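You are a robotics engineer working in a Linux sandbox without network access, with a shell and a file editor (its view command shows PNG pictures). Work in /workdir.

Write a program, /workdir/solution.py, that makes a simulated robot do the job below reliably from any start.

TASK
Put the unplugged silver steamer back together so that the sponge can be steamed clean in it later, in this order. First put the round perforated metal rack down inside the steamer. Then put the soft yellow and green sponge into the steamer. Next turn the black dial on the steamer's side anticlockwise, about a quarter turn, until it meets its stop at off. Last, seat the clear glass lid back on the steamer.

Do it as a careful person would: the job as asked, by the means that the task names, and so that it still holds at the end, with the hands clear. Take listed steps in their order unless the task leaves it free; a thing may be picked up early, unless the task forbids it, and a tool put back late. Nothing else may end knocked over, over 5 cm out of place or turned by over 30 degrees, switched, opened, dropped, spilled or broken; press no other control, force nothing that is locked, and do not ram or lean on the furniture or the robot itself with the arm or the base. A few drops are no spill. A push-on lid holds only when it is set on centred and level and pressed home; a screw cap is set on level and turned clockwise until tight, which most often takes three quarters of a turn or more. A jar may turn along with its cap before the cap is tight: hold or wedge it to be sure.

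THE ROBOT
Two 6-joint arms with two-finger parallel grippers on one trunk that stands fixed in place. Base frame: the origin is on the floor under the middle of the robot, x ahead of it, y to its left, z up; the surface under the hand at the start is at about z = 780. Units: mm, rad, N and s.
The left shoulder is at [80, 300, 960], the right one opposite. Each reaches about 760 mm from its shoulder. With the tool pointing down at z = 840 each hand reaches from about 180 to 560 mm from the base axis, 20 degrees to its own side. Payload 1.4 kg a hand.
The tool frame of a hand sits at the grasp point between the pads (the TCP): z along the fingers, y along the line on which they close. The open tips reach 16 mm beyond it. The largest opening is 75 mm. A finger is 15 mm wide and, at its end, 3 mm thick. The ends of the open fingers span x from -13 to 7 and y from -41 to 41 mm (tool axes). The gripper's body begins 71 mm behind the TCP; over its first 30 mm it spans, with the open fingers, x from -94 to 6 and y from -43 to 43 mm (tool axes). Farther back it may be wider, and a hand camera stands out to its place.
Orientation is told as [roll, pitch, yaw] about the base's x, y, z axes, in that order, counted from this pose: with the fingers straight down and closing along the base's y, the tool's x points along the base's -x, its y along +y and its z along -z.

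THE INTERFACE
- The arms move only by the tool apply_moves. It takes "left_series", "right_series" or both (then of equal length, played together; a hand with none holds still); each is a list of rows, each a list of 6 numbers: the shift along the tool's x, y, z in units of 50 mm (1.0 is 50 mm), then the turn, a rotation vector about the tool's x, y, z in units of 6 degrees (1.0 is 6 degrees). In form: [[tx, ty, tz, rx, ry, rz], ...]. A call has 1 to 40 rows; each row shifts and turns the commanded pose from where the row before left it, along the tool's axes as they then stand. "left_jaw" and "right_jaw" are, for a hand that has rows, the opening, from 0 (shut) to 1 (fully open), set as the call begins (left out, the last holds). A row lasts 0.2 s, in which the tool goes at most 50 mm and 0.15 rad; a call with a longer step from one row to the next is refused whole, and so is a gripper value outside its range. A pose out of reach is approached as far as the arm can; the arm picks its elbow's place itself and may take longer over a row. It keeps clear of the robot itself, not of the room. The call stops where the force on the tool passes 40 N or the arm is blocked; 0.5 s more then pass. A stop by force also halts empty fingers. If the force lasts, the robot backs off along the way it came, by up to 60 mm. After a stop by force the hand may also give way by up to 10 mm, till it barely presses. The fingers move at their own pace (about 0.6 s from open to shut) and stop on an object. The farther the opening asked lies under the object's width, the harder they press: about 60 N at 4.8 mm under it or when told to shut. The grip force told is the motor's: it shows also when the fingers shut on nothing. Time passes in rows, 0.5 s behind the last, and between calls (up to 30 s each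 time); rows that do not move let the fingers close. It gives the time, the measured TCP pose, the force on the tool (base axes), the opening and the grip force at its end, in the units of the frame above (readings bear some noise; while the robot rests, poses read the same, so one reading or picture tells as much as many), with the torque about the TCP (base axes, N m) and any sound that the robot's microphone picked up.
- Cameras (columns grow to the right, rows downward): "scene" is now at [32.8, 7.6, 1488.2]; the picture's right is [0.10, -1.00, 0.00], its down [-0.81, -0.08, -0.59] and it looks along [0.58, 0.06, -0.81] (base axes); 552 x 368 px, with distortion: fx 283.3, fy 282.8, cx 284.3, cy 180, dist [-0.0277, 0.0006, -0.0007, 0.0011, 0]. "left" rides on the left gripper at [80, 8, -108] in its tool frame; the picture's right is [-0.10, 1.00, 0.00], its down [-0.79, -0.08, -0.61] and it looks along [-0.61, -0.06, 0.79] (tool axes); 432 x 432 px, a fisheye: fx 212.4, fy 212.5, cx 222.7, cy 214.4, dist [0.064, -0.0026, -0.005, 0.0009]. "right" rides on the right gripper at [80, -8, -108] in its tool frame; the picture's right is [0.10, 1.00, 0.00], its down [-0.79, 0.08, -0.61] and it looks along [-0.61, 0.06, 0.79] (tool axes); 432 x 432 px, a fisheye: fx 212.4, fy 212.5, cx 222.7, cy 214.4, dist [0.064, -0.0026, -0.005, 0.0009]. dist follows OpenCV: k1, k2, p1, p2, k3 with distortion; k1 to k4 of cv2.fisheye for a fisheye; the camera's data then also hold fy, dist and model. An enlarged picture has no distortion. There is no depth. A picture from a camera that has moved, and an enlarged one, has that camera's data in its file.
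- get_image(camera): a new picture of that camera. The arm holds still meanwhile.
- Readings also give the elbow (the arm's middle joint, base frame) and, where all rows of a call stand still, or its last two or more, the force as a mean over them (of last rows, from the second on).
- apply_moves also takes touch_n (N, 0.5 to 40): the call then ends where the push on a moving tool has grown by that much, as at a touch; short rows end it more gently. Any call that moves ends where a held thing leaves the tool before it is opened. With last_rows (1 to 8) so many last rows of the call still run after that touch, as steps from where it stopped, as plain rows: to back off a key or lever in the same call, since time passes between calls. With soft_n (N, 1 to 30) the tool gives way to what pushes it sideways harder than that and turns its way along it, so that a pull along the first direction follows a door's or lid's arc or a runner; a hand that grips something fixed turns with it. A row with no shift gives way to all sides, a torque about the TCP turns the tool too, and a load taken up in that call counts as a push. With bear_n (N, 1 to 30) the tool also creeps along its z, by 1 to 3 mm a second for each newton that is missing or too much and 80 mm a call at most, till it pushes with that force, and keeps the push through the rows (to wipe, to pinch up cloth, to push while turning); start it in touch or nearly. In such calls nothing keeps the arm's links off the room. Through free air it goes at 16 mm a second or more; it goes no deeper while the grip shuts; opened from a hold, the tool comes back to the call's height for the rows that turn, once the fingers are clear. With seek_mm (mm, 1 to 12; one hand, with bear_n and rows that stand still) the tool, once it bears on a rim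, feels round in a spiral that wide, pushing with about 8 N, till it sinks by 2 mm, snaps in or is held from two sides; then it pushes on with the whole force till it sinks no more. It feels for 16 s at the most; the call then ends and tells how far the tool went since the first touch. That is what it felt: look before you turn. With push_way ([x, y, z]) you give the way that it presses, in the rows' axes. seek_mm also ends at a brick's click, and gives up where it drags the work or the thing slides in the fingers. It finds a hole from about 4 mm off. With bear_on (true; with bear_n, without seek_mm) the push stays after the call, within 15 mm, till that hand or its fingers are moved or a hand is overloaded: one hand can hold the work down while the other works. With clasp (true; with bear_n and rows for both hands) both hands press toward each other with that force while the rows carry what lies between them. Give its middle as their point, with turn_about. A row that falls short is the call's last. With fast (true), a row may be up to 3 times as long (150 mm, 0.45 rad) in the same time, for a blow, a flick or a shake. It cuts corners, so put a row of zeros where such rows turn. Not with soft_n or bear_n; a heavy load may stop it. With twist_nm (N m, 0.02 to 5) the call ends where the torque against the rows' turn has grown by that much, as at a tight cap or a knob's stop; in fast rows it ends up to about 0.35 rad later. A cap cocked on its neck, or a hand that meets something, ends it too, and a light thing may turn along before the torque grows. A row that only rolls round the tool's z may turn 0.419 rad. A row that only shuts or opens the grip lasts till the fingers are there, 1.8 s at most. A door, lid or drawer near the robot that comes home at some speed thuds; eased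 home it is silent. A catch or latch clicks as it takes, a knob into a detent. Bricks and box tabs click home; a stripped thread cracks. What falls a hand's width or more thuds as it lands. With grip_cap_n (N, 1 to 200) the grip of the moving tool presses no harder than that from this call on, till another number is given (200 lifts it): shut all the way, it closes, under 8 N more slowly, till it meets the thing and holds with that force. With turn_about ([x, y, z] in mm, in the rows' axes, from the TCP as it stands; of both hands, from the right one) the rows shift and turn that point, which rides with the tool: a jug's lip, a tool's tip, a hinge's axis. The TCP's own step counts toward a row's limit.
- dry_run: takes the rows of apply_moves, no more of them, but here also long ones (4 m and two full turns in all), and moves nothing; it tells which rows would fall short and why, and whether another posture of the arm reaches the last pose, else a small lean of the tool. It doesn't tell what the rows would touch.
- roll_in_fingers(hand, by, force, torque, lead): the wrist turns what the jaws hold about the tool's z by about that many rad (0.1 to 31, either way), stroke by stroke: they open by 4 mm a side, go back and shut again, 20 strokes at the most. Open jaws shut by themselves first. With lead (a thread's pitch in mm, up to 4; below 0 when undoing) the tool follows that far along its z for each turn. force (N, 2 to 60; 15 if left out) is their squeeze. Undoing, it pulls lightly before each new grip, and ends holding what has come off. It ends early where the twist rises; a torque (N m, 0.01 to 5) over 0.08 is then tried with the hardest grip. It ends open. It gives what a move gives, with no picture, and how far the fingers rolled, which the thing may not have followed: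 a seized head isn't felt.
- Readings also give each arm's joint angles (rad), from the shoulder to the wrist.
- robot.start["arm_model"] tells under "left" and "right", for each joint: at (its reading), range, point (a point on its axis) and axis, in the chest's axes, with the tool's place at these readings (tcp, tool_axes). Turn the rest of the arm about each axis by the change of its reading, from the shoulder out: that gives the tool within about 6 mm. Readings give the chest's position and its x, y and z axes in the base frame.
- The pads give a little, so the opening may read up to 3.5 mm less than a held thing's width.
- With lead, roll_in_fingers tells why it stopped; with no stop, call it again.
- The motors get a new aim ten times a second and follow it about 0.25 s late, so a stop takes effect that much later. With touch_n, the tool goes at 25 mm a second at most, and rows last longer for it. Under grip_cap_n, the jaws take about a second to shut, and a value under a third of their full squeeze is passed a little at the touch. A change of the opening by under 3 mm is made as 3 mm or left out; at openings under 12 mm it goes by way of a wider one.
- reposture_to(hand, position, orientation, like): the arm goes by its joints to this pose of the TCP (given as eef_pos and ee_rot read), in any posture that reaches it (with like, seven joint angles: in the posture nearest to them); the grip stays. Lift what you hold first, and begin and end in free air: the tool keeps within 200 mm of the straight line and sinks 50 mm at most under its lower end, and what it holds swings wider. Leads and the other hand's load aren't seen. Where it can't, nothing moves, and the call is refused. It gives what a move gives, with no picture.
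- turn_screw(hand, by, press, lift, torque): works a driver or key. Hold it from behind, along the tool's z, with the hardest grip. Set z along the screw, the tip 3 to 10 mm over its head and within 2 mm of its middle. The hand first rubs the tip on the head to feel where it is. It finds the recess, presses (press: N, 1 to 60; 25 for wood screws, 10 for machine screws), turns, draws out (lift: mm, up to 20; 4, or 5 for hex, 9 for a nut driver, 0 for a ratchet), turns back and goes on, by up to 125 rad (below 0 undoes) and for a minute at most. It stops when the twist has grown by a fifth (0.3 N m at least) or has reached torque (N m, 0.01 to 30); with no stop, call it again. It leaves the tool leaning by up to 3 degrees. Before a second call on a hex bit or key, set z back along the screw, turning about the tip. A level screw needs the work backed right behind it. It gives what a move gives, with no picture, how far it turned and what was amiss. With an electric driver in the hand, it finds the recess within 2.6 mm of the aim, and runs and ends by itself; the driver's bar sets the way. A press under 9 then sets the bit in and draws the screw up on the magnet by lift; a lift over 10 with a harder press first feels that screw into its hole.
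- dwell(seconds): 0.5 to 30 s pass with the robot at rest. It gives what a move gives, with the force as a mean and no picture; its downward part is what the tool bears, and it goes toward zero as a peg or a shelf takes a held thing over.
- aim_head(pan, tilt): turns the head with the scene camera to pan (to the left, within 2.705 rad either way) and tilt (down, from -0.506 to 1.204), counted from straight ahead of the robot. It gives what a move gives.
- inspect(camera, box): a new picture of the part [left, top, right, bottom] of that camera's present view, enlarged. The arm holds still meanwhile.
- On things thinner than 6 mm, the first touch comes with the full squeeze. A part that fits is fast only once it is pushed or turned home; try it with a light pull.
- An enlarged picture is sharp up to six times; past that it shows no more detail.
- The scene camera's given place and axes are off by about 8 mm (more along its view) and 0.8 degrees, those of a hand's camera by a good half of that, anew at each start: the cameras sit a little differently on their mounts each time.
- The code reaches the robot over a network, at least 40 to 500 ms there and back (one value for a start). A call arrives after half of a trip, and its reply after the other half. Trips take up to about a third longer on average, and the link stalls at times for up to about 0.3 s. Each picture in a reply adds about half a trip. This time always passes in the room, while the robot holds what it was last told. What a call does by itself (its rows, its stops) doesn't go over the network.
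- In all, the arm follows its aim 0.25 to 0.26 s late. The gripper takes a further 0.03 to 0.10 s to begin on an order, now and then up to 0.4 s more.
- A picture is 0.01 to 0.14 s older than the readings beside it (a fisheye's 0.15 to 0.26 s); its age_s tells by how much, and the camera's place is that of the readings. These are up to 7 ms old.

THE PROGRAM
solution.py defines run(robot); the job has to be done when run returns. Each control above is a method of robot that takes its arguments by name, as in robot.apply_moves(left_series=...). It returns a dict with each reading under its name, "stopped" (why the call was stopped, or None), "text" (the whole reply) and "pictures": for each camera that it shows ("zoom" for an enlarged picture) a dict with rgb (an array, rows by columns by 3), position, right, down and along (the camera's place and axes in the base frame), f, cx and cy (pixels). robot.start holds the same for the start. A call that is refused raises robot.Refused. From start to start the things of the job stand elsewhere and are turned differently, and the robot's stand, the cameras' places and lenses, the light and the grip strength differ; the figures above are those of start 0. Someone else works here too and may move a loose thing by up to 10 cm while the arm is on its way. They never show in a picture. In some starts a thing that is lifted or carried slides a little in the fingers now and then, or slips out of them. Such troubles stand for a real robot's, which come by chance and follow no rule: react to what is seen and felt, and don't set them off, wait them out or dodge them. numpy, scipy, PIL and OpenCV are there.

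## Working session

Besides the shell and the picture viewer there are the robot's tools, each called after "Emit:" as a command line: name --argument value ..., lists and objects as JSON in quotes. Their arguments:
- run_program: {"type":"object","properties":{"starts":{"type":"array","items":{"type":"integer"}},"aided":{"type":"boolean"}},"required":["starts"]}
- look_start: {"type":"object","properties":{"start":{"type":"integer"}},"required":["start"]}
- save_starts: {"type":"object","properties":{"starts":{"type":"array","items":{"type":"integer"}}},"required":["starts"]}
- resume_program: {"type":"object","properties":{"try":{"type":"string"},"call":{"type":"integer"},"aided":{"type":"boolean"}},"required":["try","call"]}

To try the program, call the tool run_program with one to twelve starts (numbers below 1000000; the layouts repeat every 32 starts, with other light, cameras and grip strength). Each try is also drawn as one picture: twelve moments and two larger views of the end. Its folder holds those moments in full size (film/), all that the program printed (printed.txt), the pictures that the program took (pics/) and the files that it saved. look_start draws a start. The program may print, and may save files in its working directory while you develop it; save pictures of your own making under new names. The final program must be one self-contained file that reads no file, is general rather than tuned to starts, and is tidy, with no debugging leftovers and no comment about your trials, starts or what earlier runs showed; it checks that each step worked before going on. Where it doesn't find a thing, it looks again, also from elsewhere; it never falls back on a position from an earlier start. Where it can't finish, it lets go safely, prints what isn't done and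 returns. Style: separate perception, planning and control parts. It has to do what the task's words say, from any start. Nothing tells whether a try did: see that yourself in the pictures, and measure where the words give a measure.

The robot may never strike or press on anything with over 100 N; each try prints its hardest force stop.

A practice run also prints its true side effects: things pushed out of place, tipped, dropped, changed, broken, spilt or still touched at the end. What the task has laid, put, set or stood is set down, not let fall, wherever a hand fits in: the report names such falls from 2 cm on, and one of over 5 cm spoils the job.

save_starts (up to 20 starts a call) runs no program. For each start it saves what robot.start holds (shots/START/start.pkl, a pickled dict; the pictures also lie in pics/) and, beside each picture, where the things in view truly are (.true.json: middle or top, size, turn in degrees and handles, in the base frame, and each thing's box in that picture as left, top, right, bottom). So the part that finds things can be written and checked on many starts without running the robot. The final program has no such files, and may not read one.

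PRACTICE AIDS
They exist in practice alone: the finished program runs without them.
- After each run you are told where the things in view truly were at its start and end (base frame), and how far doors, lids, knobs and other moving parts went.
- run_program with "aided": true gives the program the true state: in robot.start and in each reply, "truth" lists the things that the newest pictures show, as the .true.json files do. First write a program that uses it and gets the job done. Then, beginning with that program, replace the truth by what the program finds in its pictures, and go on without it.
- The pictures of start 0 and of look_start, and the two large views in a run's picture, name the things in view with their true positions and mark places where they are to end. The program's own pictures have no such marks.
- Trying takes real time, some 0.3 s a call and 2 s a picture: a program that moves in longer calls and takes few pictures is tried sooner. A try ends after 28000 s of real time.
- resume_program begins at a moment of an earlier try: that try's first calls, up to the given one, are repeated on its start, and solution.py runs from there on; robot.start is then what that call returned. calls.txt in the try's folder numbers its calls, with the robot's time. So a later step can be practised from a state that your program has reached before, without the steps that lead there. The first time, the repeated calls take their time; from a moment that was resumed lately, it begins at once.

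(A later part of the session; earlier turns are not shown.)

View /workdir/dev/v.png

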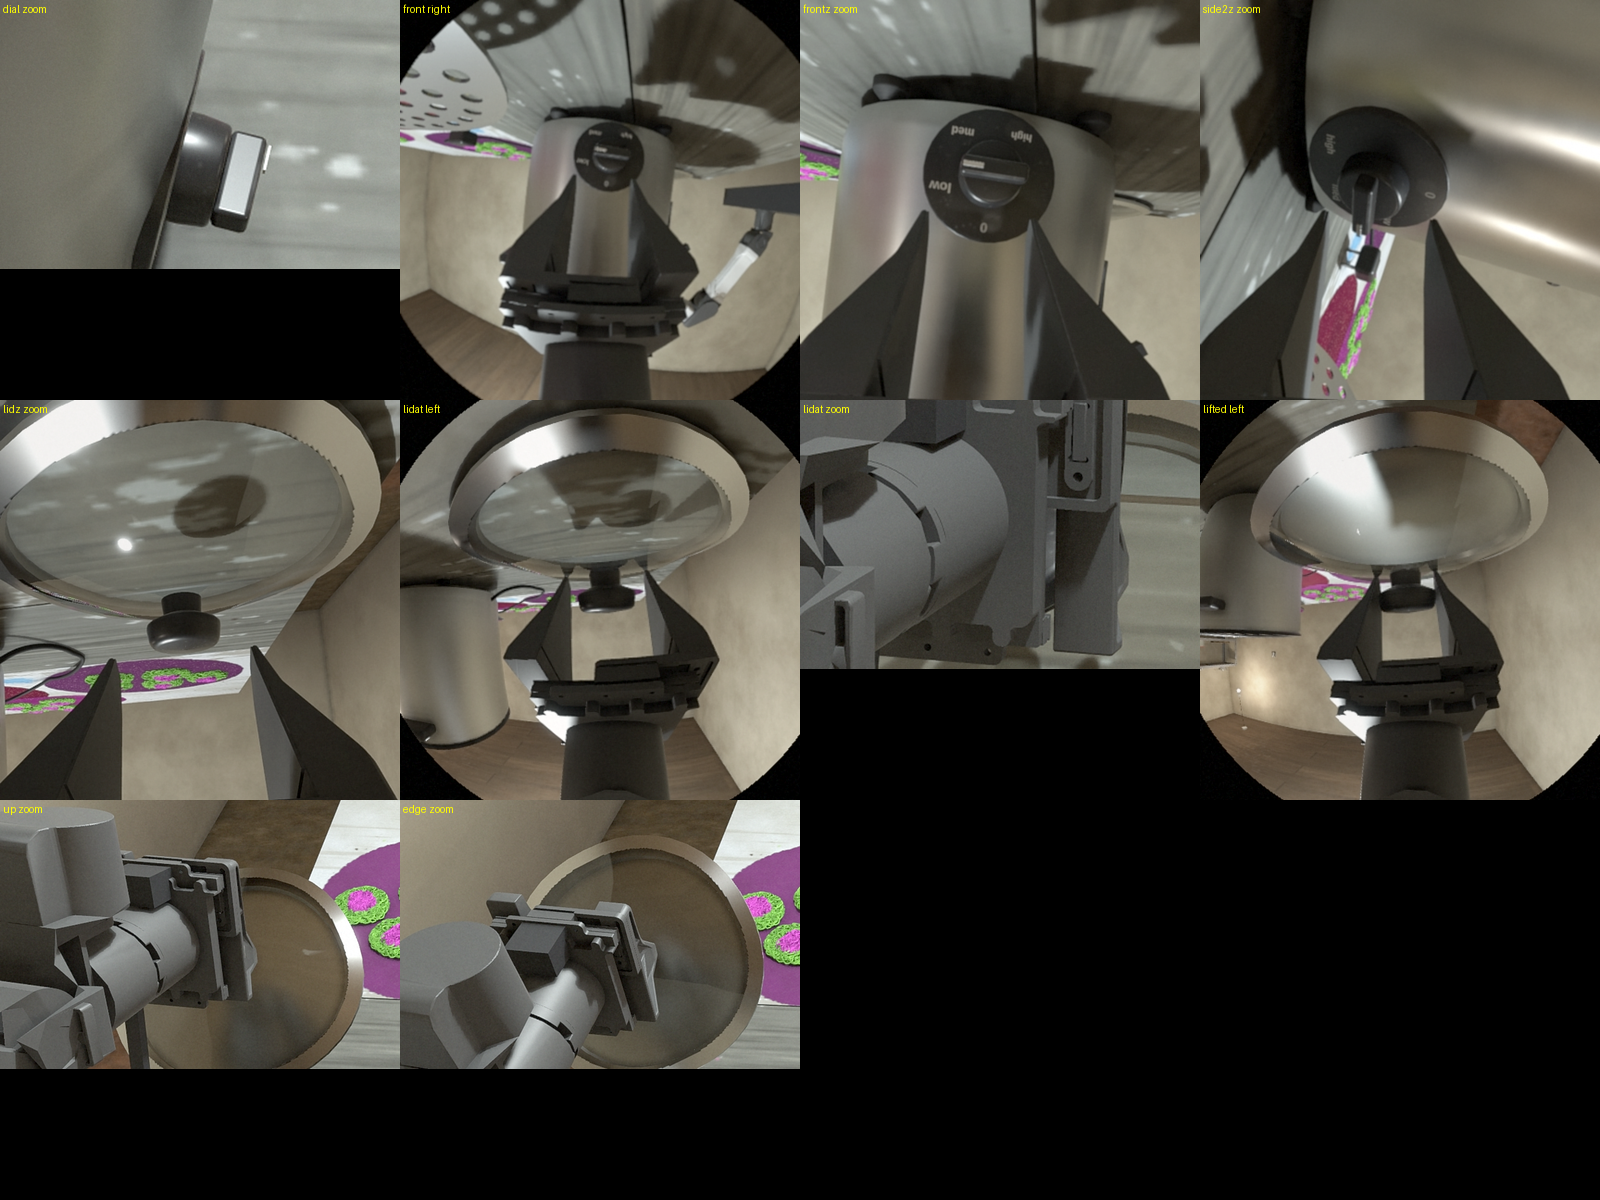

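```bash
cd /workdir/dev; ls -la; cat core.py
```

```text
total 10928
drwxr-xr-x 2 agent agent    4096 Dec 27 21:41 .
drwxr-xr-x 7 agent agent    4096 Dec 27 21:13 ..
-rw-r--r-- 1 agent agent    1408 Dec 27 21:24 cam.py
-rw-r--r-- 1 agent agent    8395 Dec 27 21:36 core.py
-rw-r--r-- 1 agent agent    1041 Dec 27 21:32 dbg.py
-rw-r--r-- 1 agent agent    1013 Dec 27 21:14 e1.py
-rw-r--r-- 1 agent agent     577 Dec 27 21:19 e2.py
-rw-r--r-- 1 agent agent    1369 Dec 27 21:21 e3.py
-rw-r--r-- 1 agent agent     768 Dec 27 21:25 e4.py
-rw-r--r-- 1 agent agent    5257 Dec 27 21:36 e5.py
-rw-r--r-- 1 agent agent    1498 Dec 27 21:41 e6.py
-rw-r--r-- 1 agent agent    1663 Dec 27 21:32 fake.py
-rw-r--r-- 1 agent agent    1166 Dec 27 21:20 g1.py
-rw-r--r-- 1 agent agent     371 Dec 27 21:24 g2.py
-rw-r--r-- 1 agent agent     991 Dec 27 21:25 g3.py
-rw-r--r-- 1 agent agent    1784 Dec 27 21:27 g4.py
-rw-r--r-- 1 agent agent    1134 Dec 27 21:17 k1.py
-rw-r--r-- 1 agent agent     792 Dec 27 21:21 k2.py
-rw-r--r-- 1 agent agent    2090 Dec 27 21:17 kin.py
-rw-r--r-- 1 agent agent 2267454 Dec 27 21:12 m0.png
-rw-r--r-- 1 agent agent 2262986 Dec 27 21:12 m1.png
-rw-r--r-- 1 agent agent 2291778 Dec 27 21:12 m2.png
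-rw-r--r-- 1 agent agent 2415030 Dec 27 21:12 m3.png
-rw-r--r-- 1 agent agent     588 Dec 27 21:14 mont.py
-rw-r--r-- 1 agent agent    1367 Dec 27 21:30 o1.txt
-rw-r--r-- 1 agent agent    1367 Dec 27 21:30 o2.txt
-rw-r--r-- 1 agent agent    1217 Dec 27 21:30 p1.py
-rw-r--r-- 1 agent agent    1313 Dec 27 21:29 p2.py
-rw-r--r-- 1 agent agent    3876 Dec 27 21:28 plan.py
-rw-r--r-- 1 agent agent     755 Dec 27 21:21 show.py
-rw-r--r-- 1 agent agent    1117 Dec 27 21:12 summ.py
-rw-r--r-- 1 agent agent 1813095 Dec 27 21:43 v.png
-rw-r--r-- 1 agent agent    3460 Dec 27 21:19 xlib.py
import math
import numpy as np
from scipy.spatial.transform import Rotation as Rot
rad = math.radians
UP = np.array([0., 0., 1.])
TABLE_Z, RIM_Z, FLOOR_Z = 780., 1020., 838.

def unit(v):
    v = np.asarray(v, float)
    return v / np.linalg.norm(v)

def heading(a):
    return np.array([math.cos(a), math.sin(a), 0.])

def turn(axis, angle):
    return Rot.from_rotvec(unit(axis) * angle).as_matrix()

def tool_axes(az, el, roll):
    z = heading(az) * math.cos(el) - UP * math.sin(el)
    y = heading(az + math.pi / 2)
    return np.c_[np.cross(y, z), y, z] @ turn(UP, roll)

def describe(R):
    z=R[:,2];az=math.atan2(z[1],z[0]);el=math.asin(np.clip(-z[2],-1,1));y=np.array([-math.sin(az),math.cos(az),0]);x=np.cross(y,z)
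    return np.degrees([az,el,math.atan2(R[:,0]@y,R[:,0]@x)]).round()

class Arm:
    JOINTS = [0, 1, 3, 4, 5, 6]
    def __init__(self, start, name):
        model, chest = start['arm_model'][name], np.array(start['chest position'])
        pick = lambda key: np.array(model[key], float)[self.JOINTS]
        self.side = 1 if name == 'left' else -1
        self.q0, self.points = pick('at'), pick('point') + chest
        self.low, self.high = pick('range').T + np.array([[0.08], [-0.08]])
        self.low[2] = max(self.low[2], 0.5)
        self.cross = [np.cross(np.eye(3), unit(a)) for a in pick('axis')]
        self.tcp = np.array(model['tcp']) + chest
        self.axes = Rot.from_matrix(np.array(model['tool_axes']).T).as_matrix()

    def fk(self, q):
        R, t, joints = np.tile(np.eye(3), (len(q), 1, 1)), np.zeros((len(q), 3)), []
        for i, K in enumerate(self.cross):
            joints.append(R @ self.points[i] + t)
            a = (q[:, i] - self.q0[i])[:, None, None]
            R = R @ (np.eye(3) + np.sin(a) * K + (1 - np.cos(a)) * (K @ K))
            t = joints[-1] - R @ self.points[i]
        return R @ self.tcp + t, R @ self.axes, np.stack(joints, 1)

    def pose(self, q):
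        p, R, _ = self.fk(np.asarray(q)[None])
        return p[0], R[0]

    def spheres(self, opening):
        out = []
        for s in (-1, 1):
            for a, b in (((6, 1.5, 13), (6, 5, -15)), ((6, 9, -26), (6, 25, -58)), ((-6, 1.5, 13), (-30, 5, -12)),
                         ((-45, 9, -24), (-90, 25, -59)), ((6, 25, -66), (-90, 25, -66))):
                out += [[x, s * (y + opening / 2), z, 2] for x, y, z in np.linspace(a, b, 4)]
            out += [[x, s * 39, z, 4] for x in (2, -21, -44, -67, -90) for z in (-75, -92)]
            out += [[x, s * 14, z, 4] for x in (2, -90) for z in (-75, -92)]
        out += [[-44, 0, z, 31] for z in (-110, -130, -150)] + [[-82, 0, -104, 14], [-44, 0, -170, 38]]
        out += [[x, self.side * 6, -128, 8] for x in range(-5, 75, 12)] + [[88, self.side * 8, -128, 21]]
        return np.array(out, float)

    def body(self, q, spheres):
        p, R, J = self.fk(q)
        hand = p[:, None] + spheres[:, :3] @ R.transpose(0, 2, 1)
        links = [J[:, 4], (J[:, 3] + J[:, 4]) / 2] + [J[:, 3] + (J[:, 2] - J[:, 3]) * f for f in np.linspace(0, 1, 6)]
        links += [J[:, 2] + (J[:, 1] - J[:, 2]) * f for f in (.25, .5)]
        return p, R, np.concatenate([hand, np.stack(links, 1)], 1), np.r_[spheres[:, 3], [40] * 2, [42] * 5, [48] * 3]

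    def seeds(self, target, count, seed=0):
        rng = np.random.default_rng(seed)
        d = np.asarray(target) - self.points[0]
        swing = -self.side * math.atan2(d[1], d[0])
        return rng.uniform([swing - .2, .2, .5, .2, 1., -2.], [swing + .2, 1., 1.4, 1.2, 2.1, 2.], (count, 6))

    def solve(self, residual, q, rounds=40):
        q = np.clip(np.atleast_2d(q), self.low, self.high)
        n, damping, r = len(q), np.full(len(q), 300.), residual(q)
        cost = (r * r).sum(1)
        for _ in range(rounds):
            J = (residual((q[:, None] + 1e-4 * np.eye(6)).reshape(-1, 6)).reshape(n, 6, -1) - r[:, None]) / 1e-4
            g = (J @ r[..., None])[..., 0]
            free = ~(((q <= self.low) & (g > 0)) | ((q >= self.high) & (g < 0)))
            J, g = J * free[..., None], g * free
            step = -np.linalg.solve(J @ J.transpose(0, 2, 1) + damping[:, None, None] * np.eye(6), g[..., None])[..., 0]
            step *= np.minimum(1, 0.4 / (np.abs(step).max(1, keepdims=True) + 1e-9))
            q2 = np.clip(q + step, self.low, self.high)
            r2 = residual(q2)
            cost2 = (r2 * r2).sum(1)
            better = cost2 < cost
            q[better], r[better], cost[better] = q2[better], r2[better], cost2[better]
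            damping = np.clip(np.where(better, damping / 3, damping * 5), 1e-2, 1e9)
        order = np.argsort(cost)
        return q[order], cost[order]

    def ik(self, p, R, near=None):
        def residual(q):
            pq, Rq, _ = self.fk(q)
            return np.c_[pq - p, 100 * (Rq - R).reshape(-1, 9)]
        q, cost = self.solve(residual, self.seeds(p, 6) if near is None else near, 25)
        return q[0], math.sqrt(cost[0])

def corner(a, b):
    return np.hypot(np.maximum(a, 0), np.maximum(b, 0)) + np.minimum(np.maximum(a, b), 0)

def pot_distance(P, centre, yaw):
    x, y, z = P[..., 0] - centre[0], P[..., 1] - centre[1], P[..., 2]
    wall = corner(np.abs(np.hypot(x, y) - 96) - 7, z - RIM_Z)
    u, v = x * math.cos(yaw) + y * math.sin(yaw), y * math.cos(yaw) - x * math.sin(yaw)
    handles = corner(corner(np.abs(np.abs(u) - 118) - 17, np.abs(v) - 38), np.abs(z - 982) - 10)
    return np.minimum(wall, handles)

def rack_spheres():
    ring = [[80 * math.cos(a), 80 * math.sin(a), -1, 0] for a in np.arange(24) * math.pi / 12]
    legs = [[*(heading(a) * r - UP * h), 3] for a in np.arange(3) * 2 * math.pi / 3 for r, h in ((52, 30), (46, 57))]
    return np.array(ring + legs)

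class Hand:
    def __init__(self, link, name):
        self.link, self.name = link, name
        self.arm = Arm(link.robot.start, name)
        self.aim = self.pose()

    def read(self, key):
        return self.link.state[f'{self.name}_{key}']

    def pose(self):
        return np.array(self.read('eef_pos')), Rot.from_euler('xyz', self.read('ee_rot')).as_matrix() * [-1, 1, -1]

    def joints(self):
        return np.array(self.read('joint angles'))[Arm.JOINTS]

    def follow(self, poses, step=40., swing=0.12, jaw=None, tag='', **options):
        rows, (p0, R0) = [], self.aim
        for p, R in poses:
            w = Rot.from_matrix(R0.T @ R).as_rotvec()
            n = max(1, math.ceil(max(np.linalg.norm(p - p0) / step, np.linalg.norm(w) / swing)))
            for i in range(n):
                Ri = R0 @ Rot.from_rotvec(w * i / n).as_matrix()
                rows.append(np.r_[Ri.T @ (p - p0) / n / 50, w / n / rad(6)].tolist())
            p0, R0 = p, R
        if jaw is not None:
            options[f'{self.name}_jaw'] = float(np.clip(jaw / 75, 0, 1))
        ok = True
        for i in range(0, len(rows), 40):
            reply = self.link.call('apply_moves', **{f'{self.name}_series': rows[i:i + 40]}, **options)
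            notes = [(k, v) for k, v in reply.items() if k not in self.link.robot.start and 'allow' not in k and 'mean' not in k]
            if reply['stopped'] or any('out of reach' in key for key in reply):
                ok = False
                break
        p, R = self.pose()
        lo,hi=self.arm.low,self.arm.high;self.arm.low,self.arm.high=lo-.4,hi+.2
        qe=np.degrees(self.arm.ik(p,R,self.joints())[0]-self.arm.ik(p0,R0,self.joints())[0]);self.arm.low,self.arm.high=lo,hi
        print(tag, self.name[0], reply['clock'], p, describe(R), 'err', p - p0, 'q',np.degrees(self.joints()).round().astype(int),'qe',qe, 'F', self.read('force'), 'op', self.read('opening'), reply['stopped'] or '', notes or '')
        self.aim = (p0, R0) if ok else self.pose()
        return ok

    def trimmed(self, p, R):
        (pa, Ra), (pm, Rm) = self.aim, self.pose()
        return p + pa - pm, Ra @ Rm.T @ R

    def joint_path(self, qs, **kw):
        return self.follow([self.arm.pose(q) for q in qs], **kw)

    def go_joints(self, q, **kw):
        q0 = self.joints()
        n = max(1, math.ceil(np.abs(q - q0).max() / 0.1))
        return self.joint_path(np.linspace(q0, q, n + 1)[1:], **kw)

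class Link:
    def __init__(self, robot):
        self.robot, self.state = robot, dict(robot.start)
    def call(self, name, **args):
        reply = getattr(self.robot, name)(**args)
        self.state.update(reply)
        return reply
```

```bash
cd /workdir/dev; cat dbg.py e5.py e6.py fake.py cam.py show.py mont.py
```

```text
import pickle
np.set_printoptions(precision=1,suppress=True,linewidth=200)
LOG=[]
def keep(link,tag,r):
    LOG.append((tag,r,{k:v for k,v in link.state.items() if k not in('pictures','text')})); pickle.dump(LOG,open('log.pkl','wb'))
def true(link,name,r=None,quiet=False):
    r=r or link.robot.dry_run(right_series=[[0]*6])
    for t in r['truth']:
        if t['name']==name:
            if not quiet: print('   TRUE',name,{k:v for k,v in t.items() if k in('centre','yaw','tilt','foot_top_z','now','top_z')})
            return t
    print('   TRUE',name,'not seen')
def zoom(link,p,half,tag):
    cam=link.robot.start['pictures']['scene'];d=np.array(p)-cam['position'];z=d@cam['along']
    u,v=cam['cx']+cam['f']*(d@cam['right'])/z,cam['cy']+cam['f']*(d@cam['down'])/z;k=cam['f']*half/np.linalg.norm(d)
    r=link.robot.inspect(camera='scene',box=[int(max(0,u-k*1.5)),int(max(0,v-k)),int(min(552,u+k*1.5)),int(min(368,v+k))]);keep(link,tag,r);return r
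def shot(link,c,tag):
    r=link.robot.get_image(camera=c);keep(link,tag,r);return r
def plan_insert(arm,pot,yaw,c,Rr,theta_want=60):
    S=arm.spheres(3);RS=rack_spheres();RP=c+RS[:,:3]@Rr.T
    def common(q):
        p,R,P,r=arm.body(q,S);C=p+R@c;n=R@Rr[:,2];E=p[:,None]+RP@R.transpose(0,2,1)
        return C,n,E,np.c_[2*np.minimum(pot_distance(P,pot,yaw)-r-11,0),1.5*np.minimum(pot_distance(E,pot,yaw)-RS[:,3]-8,0)]
    def mk(lift):
      def res(q):
        C,n,E,hinge=common(q);th=np.degrees(np.arccos(np.clip(n[:,2],-1,1)))
        gap=C[:,2]-80*np.sin(np.radians(np.minimum(th,90)))-FLOOR_Z-lift
        return np.c_[.7*gap,.25*(th-theta_want),12*(n[:,0]+.55),np.maximum(th-82,0),.2*(C-pot)[:,:2],hinge]
      return res
    q=arm.seeds(pot,12);q[:,5]=np.linspace(-.6,.6,12)
    q,_=arm.solve(mk(100),q,10);q,cost=arm.solve(mk(0),q,50)
    path=[q[0]];C0,n0,_,_=common(q[:1]);print('release cost',cost[0],C0-pot,np.degrees(np.arccos(n0[0,2])),'high az',np.degrees(np.arctan2(-n0[0,1],-n0[0,0])),describe(arm.pose(q[0])[1]))
    for z in np.arange(C0[0,2]+20,RIM_Z+125,20):
        def res(q):
            C,n,E,hinge=common(q)
            return np.c_[C[:,2]-z,.6*(C-C0)[:,:2],60*(n-n0),25*(q-path[-1]),hinge]
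        q,cost=arm.solve(res,path[-1],20);path.append(q[0])
    print('top cost',cost[0],describe(arm.pose(q[0])[1]))
    return path[::-1]
def plan_push(arm,pot,yaw,az,depths,rho):
    S=arm.spheres(0);out=[]
    def mk(t,wz,prev=None):
      def res(q):
        p,R,P,r=arm.body(q,S);tip=p+15*R[:,:,2]
        return np.c_[(tip-t)*[1,1,wz],2*np.minimum(pot_distance(P,pot,yaw)-r-9,0),(q-(q if prev is None else prev))*15]
      return res
    T=[np.r_[pot[:2],RIM_Z-d]+heading(az)*r for d,r in zip(depths,rho)]
    q=arm.seeds(pot,14);q,_=arm.solve(mk(T[0],1),q,10);q,cost=arm.solve(mk(T[-1],.3),q,50);out=[q[0]]
    for t in T[-2::-1]:
        q,cost=arm.solve(mk(t,.6,out[-1]),out[-1],25);out.append(q[0])
    out=out[::-1]
    for q,t in zip(out,T):
        p,R=arm.pose(q);print('  push',p+15*R[:,2]-t,describe(R))
    return out
def run(robot):
    link=Link(robot);H=Hand(link,'right');arm=H.arm
    t=true(link,'steaming rack',robot.start);rk=np.array(t['centre']);rk[2]=839;leg=rad(t['yaw']+17.2)
    t=true(link,'food steamer',robot.start);pot=np.array(t['centre']);yaw=rad(t['yaw'])
    rad_az=math.atan2(rk[1]+300,rk[0]-60)
    az=leg+math.pi+rad(-20)*-1*-1
    az=leg+math.pi+rad(LEGOFF)
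    az=(az-rad_az+rad(50))%rad(120)+rad_az-rad(50)
    legaz=az-math.pi-rad(LEGOFF)
    c=60*np.array([math.sin(rad(OFF)),0,math.cos(rad(OFF))])
    flat=tool_axes(az,0,rad(90));Rr=flat.T@np.c_[heading(legaz),heading(legaz+math.pi/2),UP]
    print('az',np.degrees(az),'leg in tool',c+57.5*Rr[:,0])
    g=rk-flat@c
    for el in(8,12,16,20,24):
        R=tool_axes(az,rad(el),rad(90));q,e=arm.ik(g-heading(az)*50,R)
        if e<1:break
    p,R0=H.pose();H.follow([(p+UP*80,R0)],tag='up')
    q1,e=arm.ik(g-heading(az)*55+UP*90,R,q);H.go_joints(q1,jaw=40,tag='above')
    H.follow([(g-heading(az)*55-UP*5,R)],tag='pre')
    H.follow([H.trimmed(g-UP*7,R)],step=15,tag='at')
    H.follow([(H.aim[0]+UP*2*el*.6,R)]*3,step=10,jaw=0,tag='shut')
    true(link,'steaming rack')
    H.follow([(H.aim[0]+UP*290,tool_axes(az,rad(5),rad(90)))],step=25,tag='lift')
    def inhand(tag):
        r=zoom(link,H.pose()[0]+H.pose()[1]@c,120,tag);t=true(link,'steaming rack',r);p,R=H.pose()
        cc=R.T@(np.array(t['centre'])-p)+29*Rr[:,2];print('   centre in tool',cc);return cc
    c1=inhand('lifted')
    path=plan_insert(arm,pot,yaw,c1,Rr)
    H.go_joints(path[0],tag='hover')
    c2=inhand('hover')
    path=plan_insert(arm,pot,yaw,c2,Rr)
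    H.joint_path(path[:2],step=12,tag='d0');inhand('d0')
    for k in range(2,len(path),3):
        H.follow([H.trimmed(*arm.pose(q)) for q in path[k:k+3]],step=10,tag='d');inhand('d%d'%k)
    n=len(path)//2
    for k in range(2):
        H.follow([(H.aim[0]-UP*7,H.aim[1])],step=5,tag='down');inhand('down')
    H.follow([H.aim]*3,jaw=14,tag='open');true(link,'steaming rack')
    H.follow([H.aim]*2,jaw=30,tag='open');true(link,'steaming rack')
    H.joint_path(path[-3:n-1:-1],step=12,tag='out');true(link,'steaming rack',zoom(link,pot+UP*100,120,'out'))
    H.joint_path(path[n::-1],jaw=0,tag='out')
    t=true(link,'steaming rack');d=np.array(t['centre'])-pot
    n0=arm.pose(path[-1])[1]@Rr[:,2];haz=math.atan2(-n0[1],-n0[0]);print('high az planned',np.degrees(haz),'offset az',np.degrees(math.atan2(d[1],d[0])))
    haz=math.atan2(d[1],d[0])
    H.go_joints(arm.ik(np.array([400,-350,1050]),tool_axes(0,1,0))[0])
    zoom(link,pot+UP*100,120,'leaning')
    H=Hand(link,'left');arm=H.arm
    qs=plan_push(arm,pot,yaw,haz,[-40,0,40,70,80,88,95,102,110],[20,20,35,55,62,62,62,62,62])
    H.follow([(H.aim[0]+UP*150,tool_axes(0,1,0))],jaw=0)
    H.go_joints(qs[0],tag='pushtop');shot(link,'left','pushtop')
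    for k in range(3,len(qs)):
        H.joint_path(qs[1:3],step=15,tag='in')
        H.follow([H.trimmed(*arm.pose(q)) for q in qs[3:k+1]],step=10,tag='push');true(link,'steaming rack',shot(link,'scene',''))
        H.joint_path(qs[:k][::-1],step=15,tag='back');true(link,'steaming rack',shot(link,'scene',''))
        link.call('dwell',seconds=5)
        if true(link,'steaming rack',shot(link,'scene',''))['tilt']<3: break
    zoom(link,pot+UP*100,120,'pushed')
LEGOFF=-8;OFF=35
def run(robot):
    link=Link(robot);H=Hand(link,'right');arm=H.arm
    d=true(link,'food steamer heat dial',robot.start);c=np.array(d['centre']);out=np.array(d['axis']);az=math.atan2(-out[1],-out[0])
    zoom(link,c,40,'dial')
    p,R0=H.pose();H.follow([(p+UP*80,R0)],tag='up')
    for tag,a,el,roll,dist in(('front',0,35,0,60),('side',25,15,90,45),('side2',-20,15,90,50)):
        R=tool_axes(az+rad(a),rad(el),rad(roll));q,e=arm.ik(c-R[:,2]*dist,R);print(e)
        if e>2: continue
        H.go_joints(q,tag=tag,jaw=40);shot(link,'right',tag)
        keep(link,tag+'z',robot.inspect(camera='right',box=[130,90,330,290]))
    H.follow([(H.aim[0]+[-60,-60,100],H.aim[1])])
    H=Hand(link,'left');arm=H.arm
    l=np.array(true(link,'food steamer lid',robot.start)['handles'][0])
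    R=tool_axes(0,rad(40),0)
    H.follow([(H.aim[0]+UP*60,H.aim[1]),(l-R[:,2]*70,R)],tag='pre',jaw=60);shot(link,'left','lid');keep(link,'lidz',robot.inspect(camera='left',box=[130,70,330,270]))
    H.follow([H.trimmed(l,R)],step=15,tag='at');shot(link,'left','lidat');zoom(link,l,50,'lidat')
    H.follow([H.aim]*3,jaw=0,tag='shut')
    H.follow([(l+UP*200,R)],step=20,tag='lift');true(link,'food steamer lid',shot(link,'left','lifted'))
    H.follow([(l+UP*330+[30,-30,0],tool_axes(0,rad(10),0))],step=20,tag='lift');true(link,'food steamer lid',zoom(link,H.pose()[0],110,'up'))
    H.follow([(H.aim[0],tool_axes(0,rad(-10),0))],step=20,tag='lift');true(link,'food steamer lid',zoom(link,H.pose()[0],110,'edge'))
"""Kinematic stand-in to catch plain bugs before a run."""
import sys,pickle,json,importlib.util,numpy as np
from scipy.spatial.transform import Rotation as Rot
spec=importlib.util.spec_from_file_location('sol','/workdir/solution.py');sol=importlib.util.module_from_spec(spec);spec.loader.exec_module(sol)
class Robot:
    Refused=Exception
    def __init__(s,n):
        s.start=pickle.load(open(f'/workdir/shots/{n}/start.pkl','rb'));t={}
        for c in('left','right','scene'):
            for x in json.load(open(f'/workdir/shots/{n}/pics/000_{c}.true.json'))['things']: t[x['name']]=x
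        s.start['truth']=list(t.values());s.st=dict(s.start);s.arm={h:sol.Arm(s.start,h) for h in('left','right')}
        for a in s.arm.values(): a.low-=.06;a.high+=.06;a.low[2]=.24
    def apply_moves(s,**k):
        for h in('left','right'):
            if h+'_series' not in k: continue
            q=np.array(s.st[h+'_joint angles'])[[0,1,3,4,5,6]];p=np.array(s.st[h+'_eef_pos']);R=Rot.from_euler('xyz',s.st[h+'_ee_rot']).as_matrix()*[-1,1,-1]
            for r in k[h+'_series']:
                r=np.array(r);assert np.linalg.norm(r[:3])<=1.001 and np.linalg.norm(r[3:])*np.radians(6)<=.1501
                p=p+R@r[:3]*50;R=R@Rot.from_rotvec(r[3:]*np.radians(6)).as_matrix();q,e=s.arm[h].ik(p,R,q)
                if e>2: print('FAKE out of reach',e,np.degrees(q))
            s.st[h+'_eef_pos']=list(p);s.st[h+'_ee_rot']=list(Rot.from_matrix(R*[-1,1,-1]).as_euler('xyz'));s.st[h+'_joint angles']=list(np.insert(q,2,0))
        return dict(s.st)
    def __getattr__(s,n): return lambda **k: dict(s.st)
import os;os.chdir('/tmp')
sol.run(Robot(int(sys.argv[1])))
import numpy as np,cv2,json
def loadpic(f):
    c=json.load(open(f[:-4]+'.json'))
    c={k:(np.array(v) if isinstance(v,list) else v) for k,v in c.items()}
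    c['rgb']=cv2.imread(f)[...,::-1].copy(); return c
def project(c,P):
    d=np.asarray(P,float)-c['position'];x=d@c['right'];y=d@c['down'];z=d@c['along']
    m=c.get('model');k=c.get('dist')
    if m=='fisheye':
        r=np.hypot(x,y);t=np.arctan2(r,z);t2=t*t
        s=t*(1+t2*(k[0]+t2*(k[1]+t2*(k[2]+t2*k[3]))))/np.maximum(r,1e-9);x=x*s;y=y*s
    else:
        x=x/z;y=y/z
        if m=='radial':
            r2=x*x+y*y;g=1+r2*(k[0]+r2*(k[1]+r2*k[4]))
            x,y=x*g+2*k[2]*x*y+k[3]*(r2+2*x*x),y*g+k[2]*(r2+2*y*y)+2*k[3]*x*y
    return np.stack([c['cx']+c['f']*x,c['cy']+c.get('fy',c['f'])*y],-1)
def rect(c,o,ex,ey,half,S,grid=10,gam=0.6):
    a=np.arange(-half,half,1/S);U,V=np.meshgrid(a,a)
    uv=project(c,np.array(o)+U[...,None]*np.array(ex)+V[...,None]*np.array(ey)).astype('f')
    im=cv2.remap(c['rgb'],uv[...,0],uv[...,1],cv2.INTER_CUBIC);im=(255*(im/255)**gam).astype('uint8')
    if grid:
      for g in range(-int(half//grid)*grid,int(half),grid):
        X=int((g+half)*S)
        col=np.array([60,60,0] if g else [63,0,0],'uint8')
        im[:,X]=im[:,X]//4*3+col;im[X]=im[X]//4*3+col
        if g%(2*grid)==0: cv2.putText(im,str(g),(X+1,10),0,0.35,(255,255,0));cv2.putText(im,str(g),(1,X+10),0,0.35,(255,255,0))
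    return im
import sys,pickle,numpy as np
from PIL import Image,ImageDraw
run=sys.argv[1];cols=int(sys.argv[2]);sz=int(sys.argv[3]);tags=sys.argv[4:]
L=pickle.load(open(f'/workdir/runs/{run}/log.pkl','rb'))
ims=[]
for tag,r,last in L:
    if not tag or (tags and tag not in tags): continue
    for k,c in r['pictures'].items():
        i=Image.fromarray((255*(c['rgb']/255)**0.75).astype('uint8'));i=i.resize((int(i.width*sz/max(i.size)),int(i.height*sz/max(i.size))),Image.LANCZOS)
        ImageDraw.Draw(i).text((3,3),tag+' '+k,fill='yellow');ims.append(i)
W=max(i.width for i in ims);H=max(i.height for i in ims)
im=Image.new('RGB',(W*cols,H*((len(ims)+cols-1)//cols)))
for k,i in enumerate(ims): im.paste(i,(W*(k%cols),H*(k//cols)))
im.save('/workdir/dev/v.png')
import sys
from PIL import Image,ImageDraw
out=sys.argv[1];cols=int(sys.argv[2]);sz=int(sys.argv[3]);fs=sys.argv[4:]
ims=[Image.open(f).convert('RGB') for f in fs]
ims=[i.resize((int(i.width*sz/max(i.size)),int(i.height*sz/max(i.size))),Image.LANCZOS) for i in ims]
W=max(i.width for i in ims);H=max(i.height for i in ims)
im=Image.new('RGB',(W*cols,H*((len(ims)+cols-1)//cols)))
for k,(i,f) in enumerate(zip(ims,fs)):
    ImageDraw.Draw(i).text((3,3),'/'.join(f.split('/')[-3:]).replace('/pics','').replace('.png',''),fill='yellow')
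    im.paste(i,(W*(k%cols),H*(k//cols)))
im.save(out)
```

```bash
cd /workdir/dev; cat summ.py; python3 summ.py; cat ../shots/0/pics/000_scene.true.json; cat ../shots/0/pics/000_scene.json; ls ../runs
```

```text
import json,pickle,numpy as np
from PIL import Image,ImageDraw
for s in range(32):
    t={}
    for c in ('left','right','scene'):
        for x in json.load(open(f'shots/{s}/pics/000_{c}.true.json'))['things']: t[x['name']]=x
    d=pickle.load(open(f'shots/{s}/start.pkl','rb'))
    st=t['food steamer'];di=t.get('food steamer heat dial');l=t['food steamer lid'];r=t['steaming rack'];sp=t['sponge']
    f=lambda v:'('+','.join('%d'%a for a in v)+')'
    print(s,'st',f(st['centre']),f(st['size']),st['yaw'],'dial',di and (f(di['centre']),di['axis'],di['now']),'lid',f(l['centre']),f(l['size']),'rack',f(r['centre']),f(r['size']),'sp',f(sp['centre']),'L',f(d['left_eef_pos']),[k for k in t if k not in('food steamer','food steamer heat dial','food steamer lid','steaming rack','sponge','food steamer cord','food steamer plug')])
for k in range(4):
    im=Image.new('RGB',(552*3,368*3))
    for i in range(8):
        s=k*8+i
        a=Image.open(f'shots/{s}/pics/000_scene.png').convert('RGB');ImageDraw.Draw(a).text((5,5),str(s),fill='yellow')
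        im.paste(a,(552*(i%3),368*(i//3)))
    im.save(f'dev/m{k}.png')
{"time_s": 0.0, "things": [{"name": "steaming rack", "centre": [671.0, -267.0, 810.0], "size": [160.0, 160.0, 61.0], "yaw": -23.0, "tilt": 0, "foot_top_z": [779.0, 840.0], "box": [362, 131, 414, 168]}, {"name": "food steamer", "centre": [607.0, 17.0, 900.0], "size": [270.0, 206.0, 240.0], "yaw": -8.0, "tilt": 0, "foot_top_z": [780.0, 1020.0], "handles": [[731.0, 0.0, 982.0], [483.0, 33.0, 982.0]], "box": [259, 85, 343, 191]}, {"name": "sponge", "centre": [418.0, -193.0, 796.0], "corners": [[376.0, -160.0, 783.0], [403.0, -245.0, 809.0], [460.0, -226.0, 783.0], [433.0, -141.0, 783.0]], "top_z": 812.0, "box": [347, 208, 388, 238]}, {"name": "food steamer heat dial", "centre": [591.0, -97.0, 832.0], "handles": [[592.0, -96.0, 832.0]], "moves": "turns", "axis": [-0.13, -0.99, 0.0], "pivot": [593.0, -87.0, 832.0], "now": 120.0, "shut_open": [210.0, 0.0], "box": [330, 158, 340, 170]}, {"name": "food steamer lid", "centre": [428.0, 296.0, 811.0], "size": [210.0, 206.0, 63.0], "yaw": 19.0, "tilt": 0, "foot_top_z": [780.0, 843.0], "handles": [[428.0, 296.0, 835.0]], "box": [160, 176, 233, 238]}]}{"position": [32.8, 7.6, 1488.2], "right": [0.0955, -0.9954, 0.0], "down": [-0.8066, -0.0774, -0.586], "along": [0.5834, 0.056, -0.8103], "f": 283.3, "cx": 284.3, "cy": 180.0, "fy": 282.8, "dist": [-0.0277, 0.0006, -0.0007, 0.0011, 0], "model": "radial", "age_s": 0.039}003_start4
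004_start4
005_start4
006_start4
007_start4
008_start4
009_start4
010_start22Traceback (most recent call last):
  File "/workdir/dev/summ.py", line 6, in <module>
    for x in json.load(open(f'shots/{s}/pics/000_{c}.true.json'))['things']: t[x['name']]=x
                       ~~~~^^^^^^^^^^^^^^^^^^^^^^^^^^^^^^^^^^^^^
FileNotFoundError: [Errno 2] No such file or directory: 'shots/0/pics/000_left.true.json'
```

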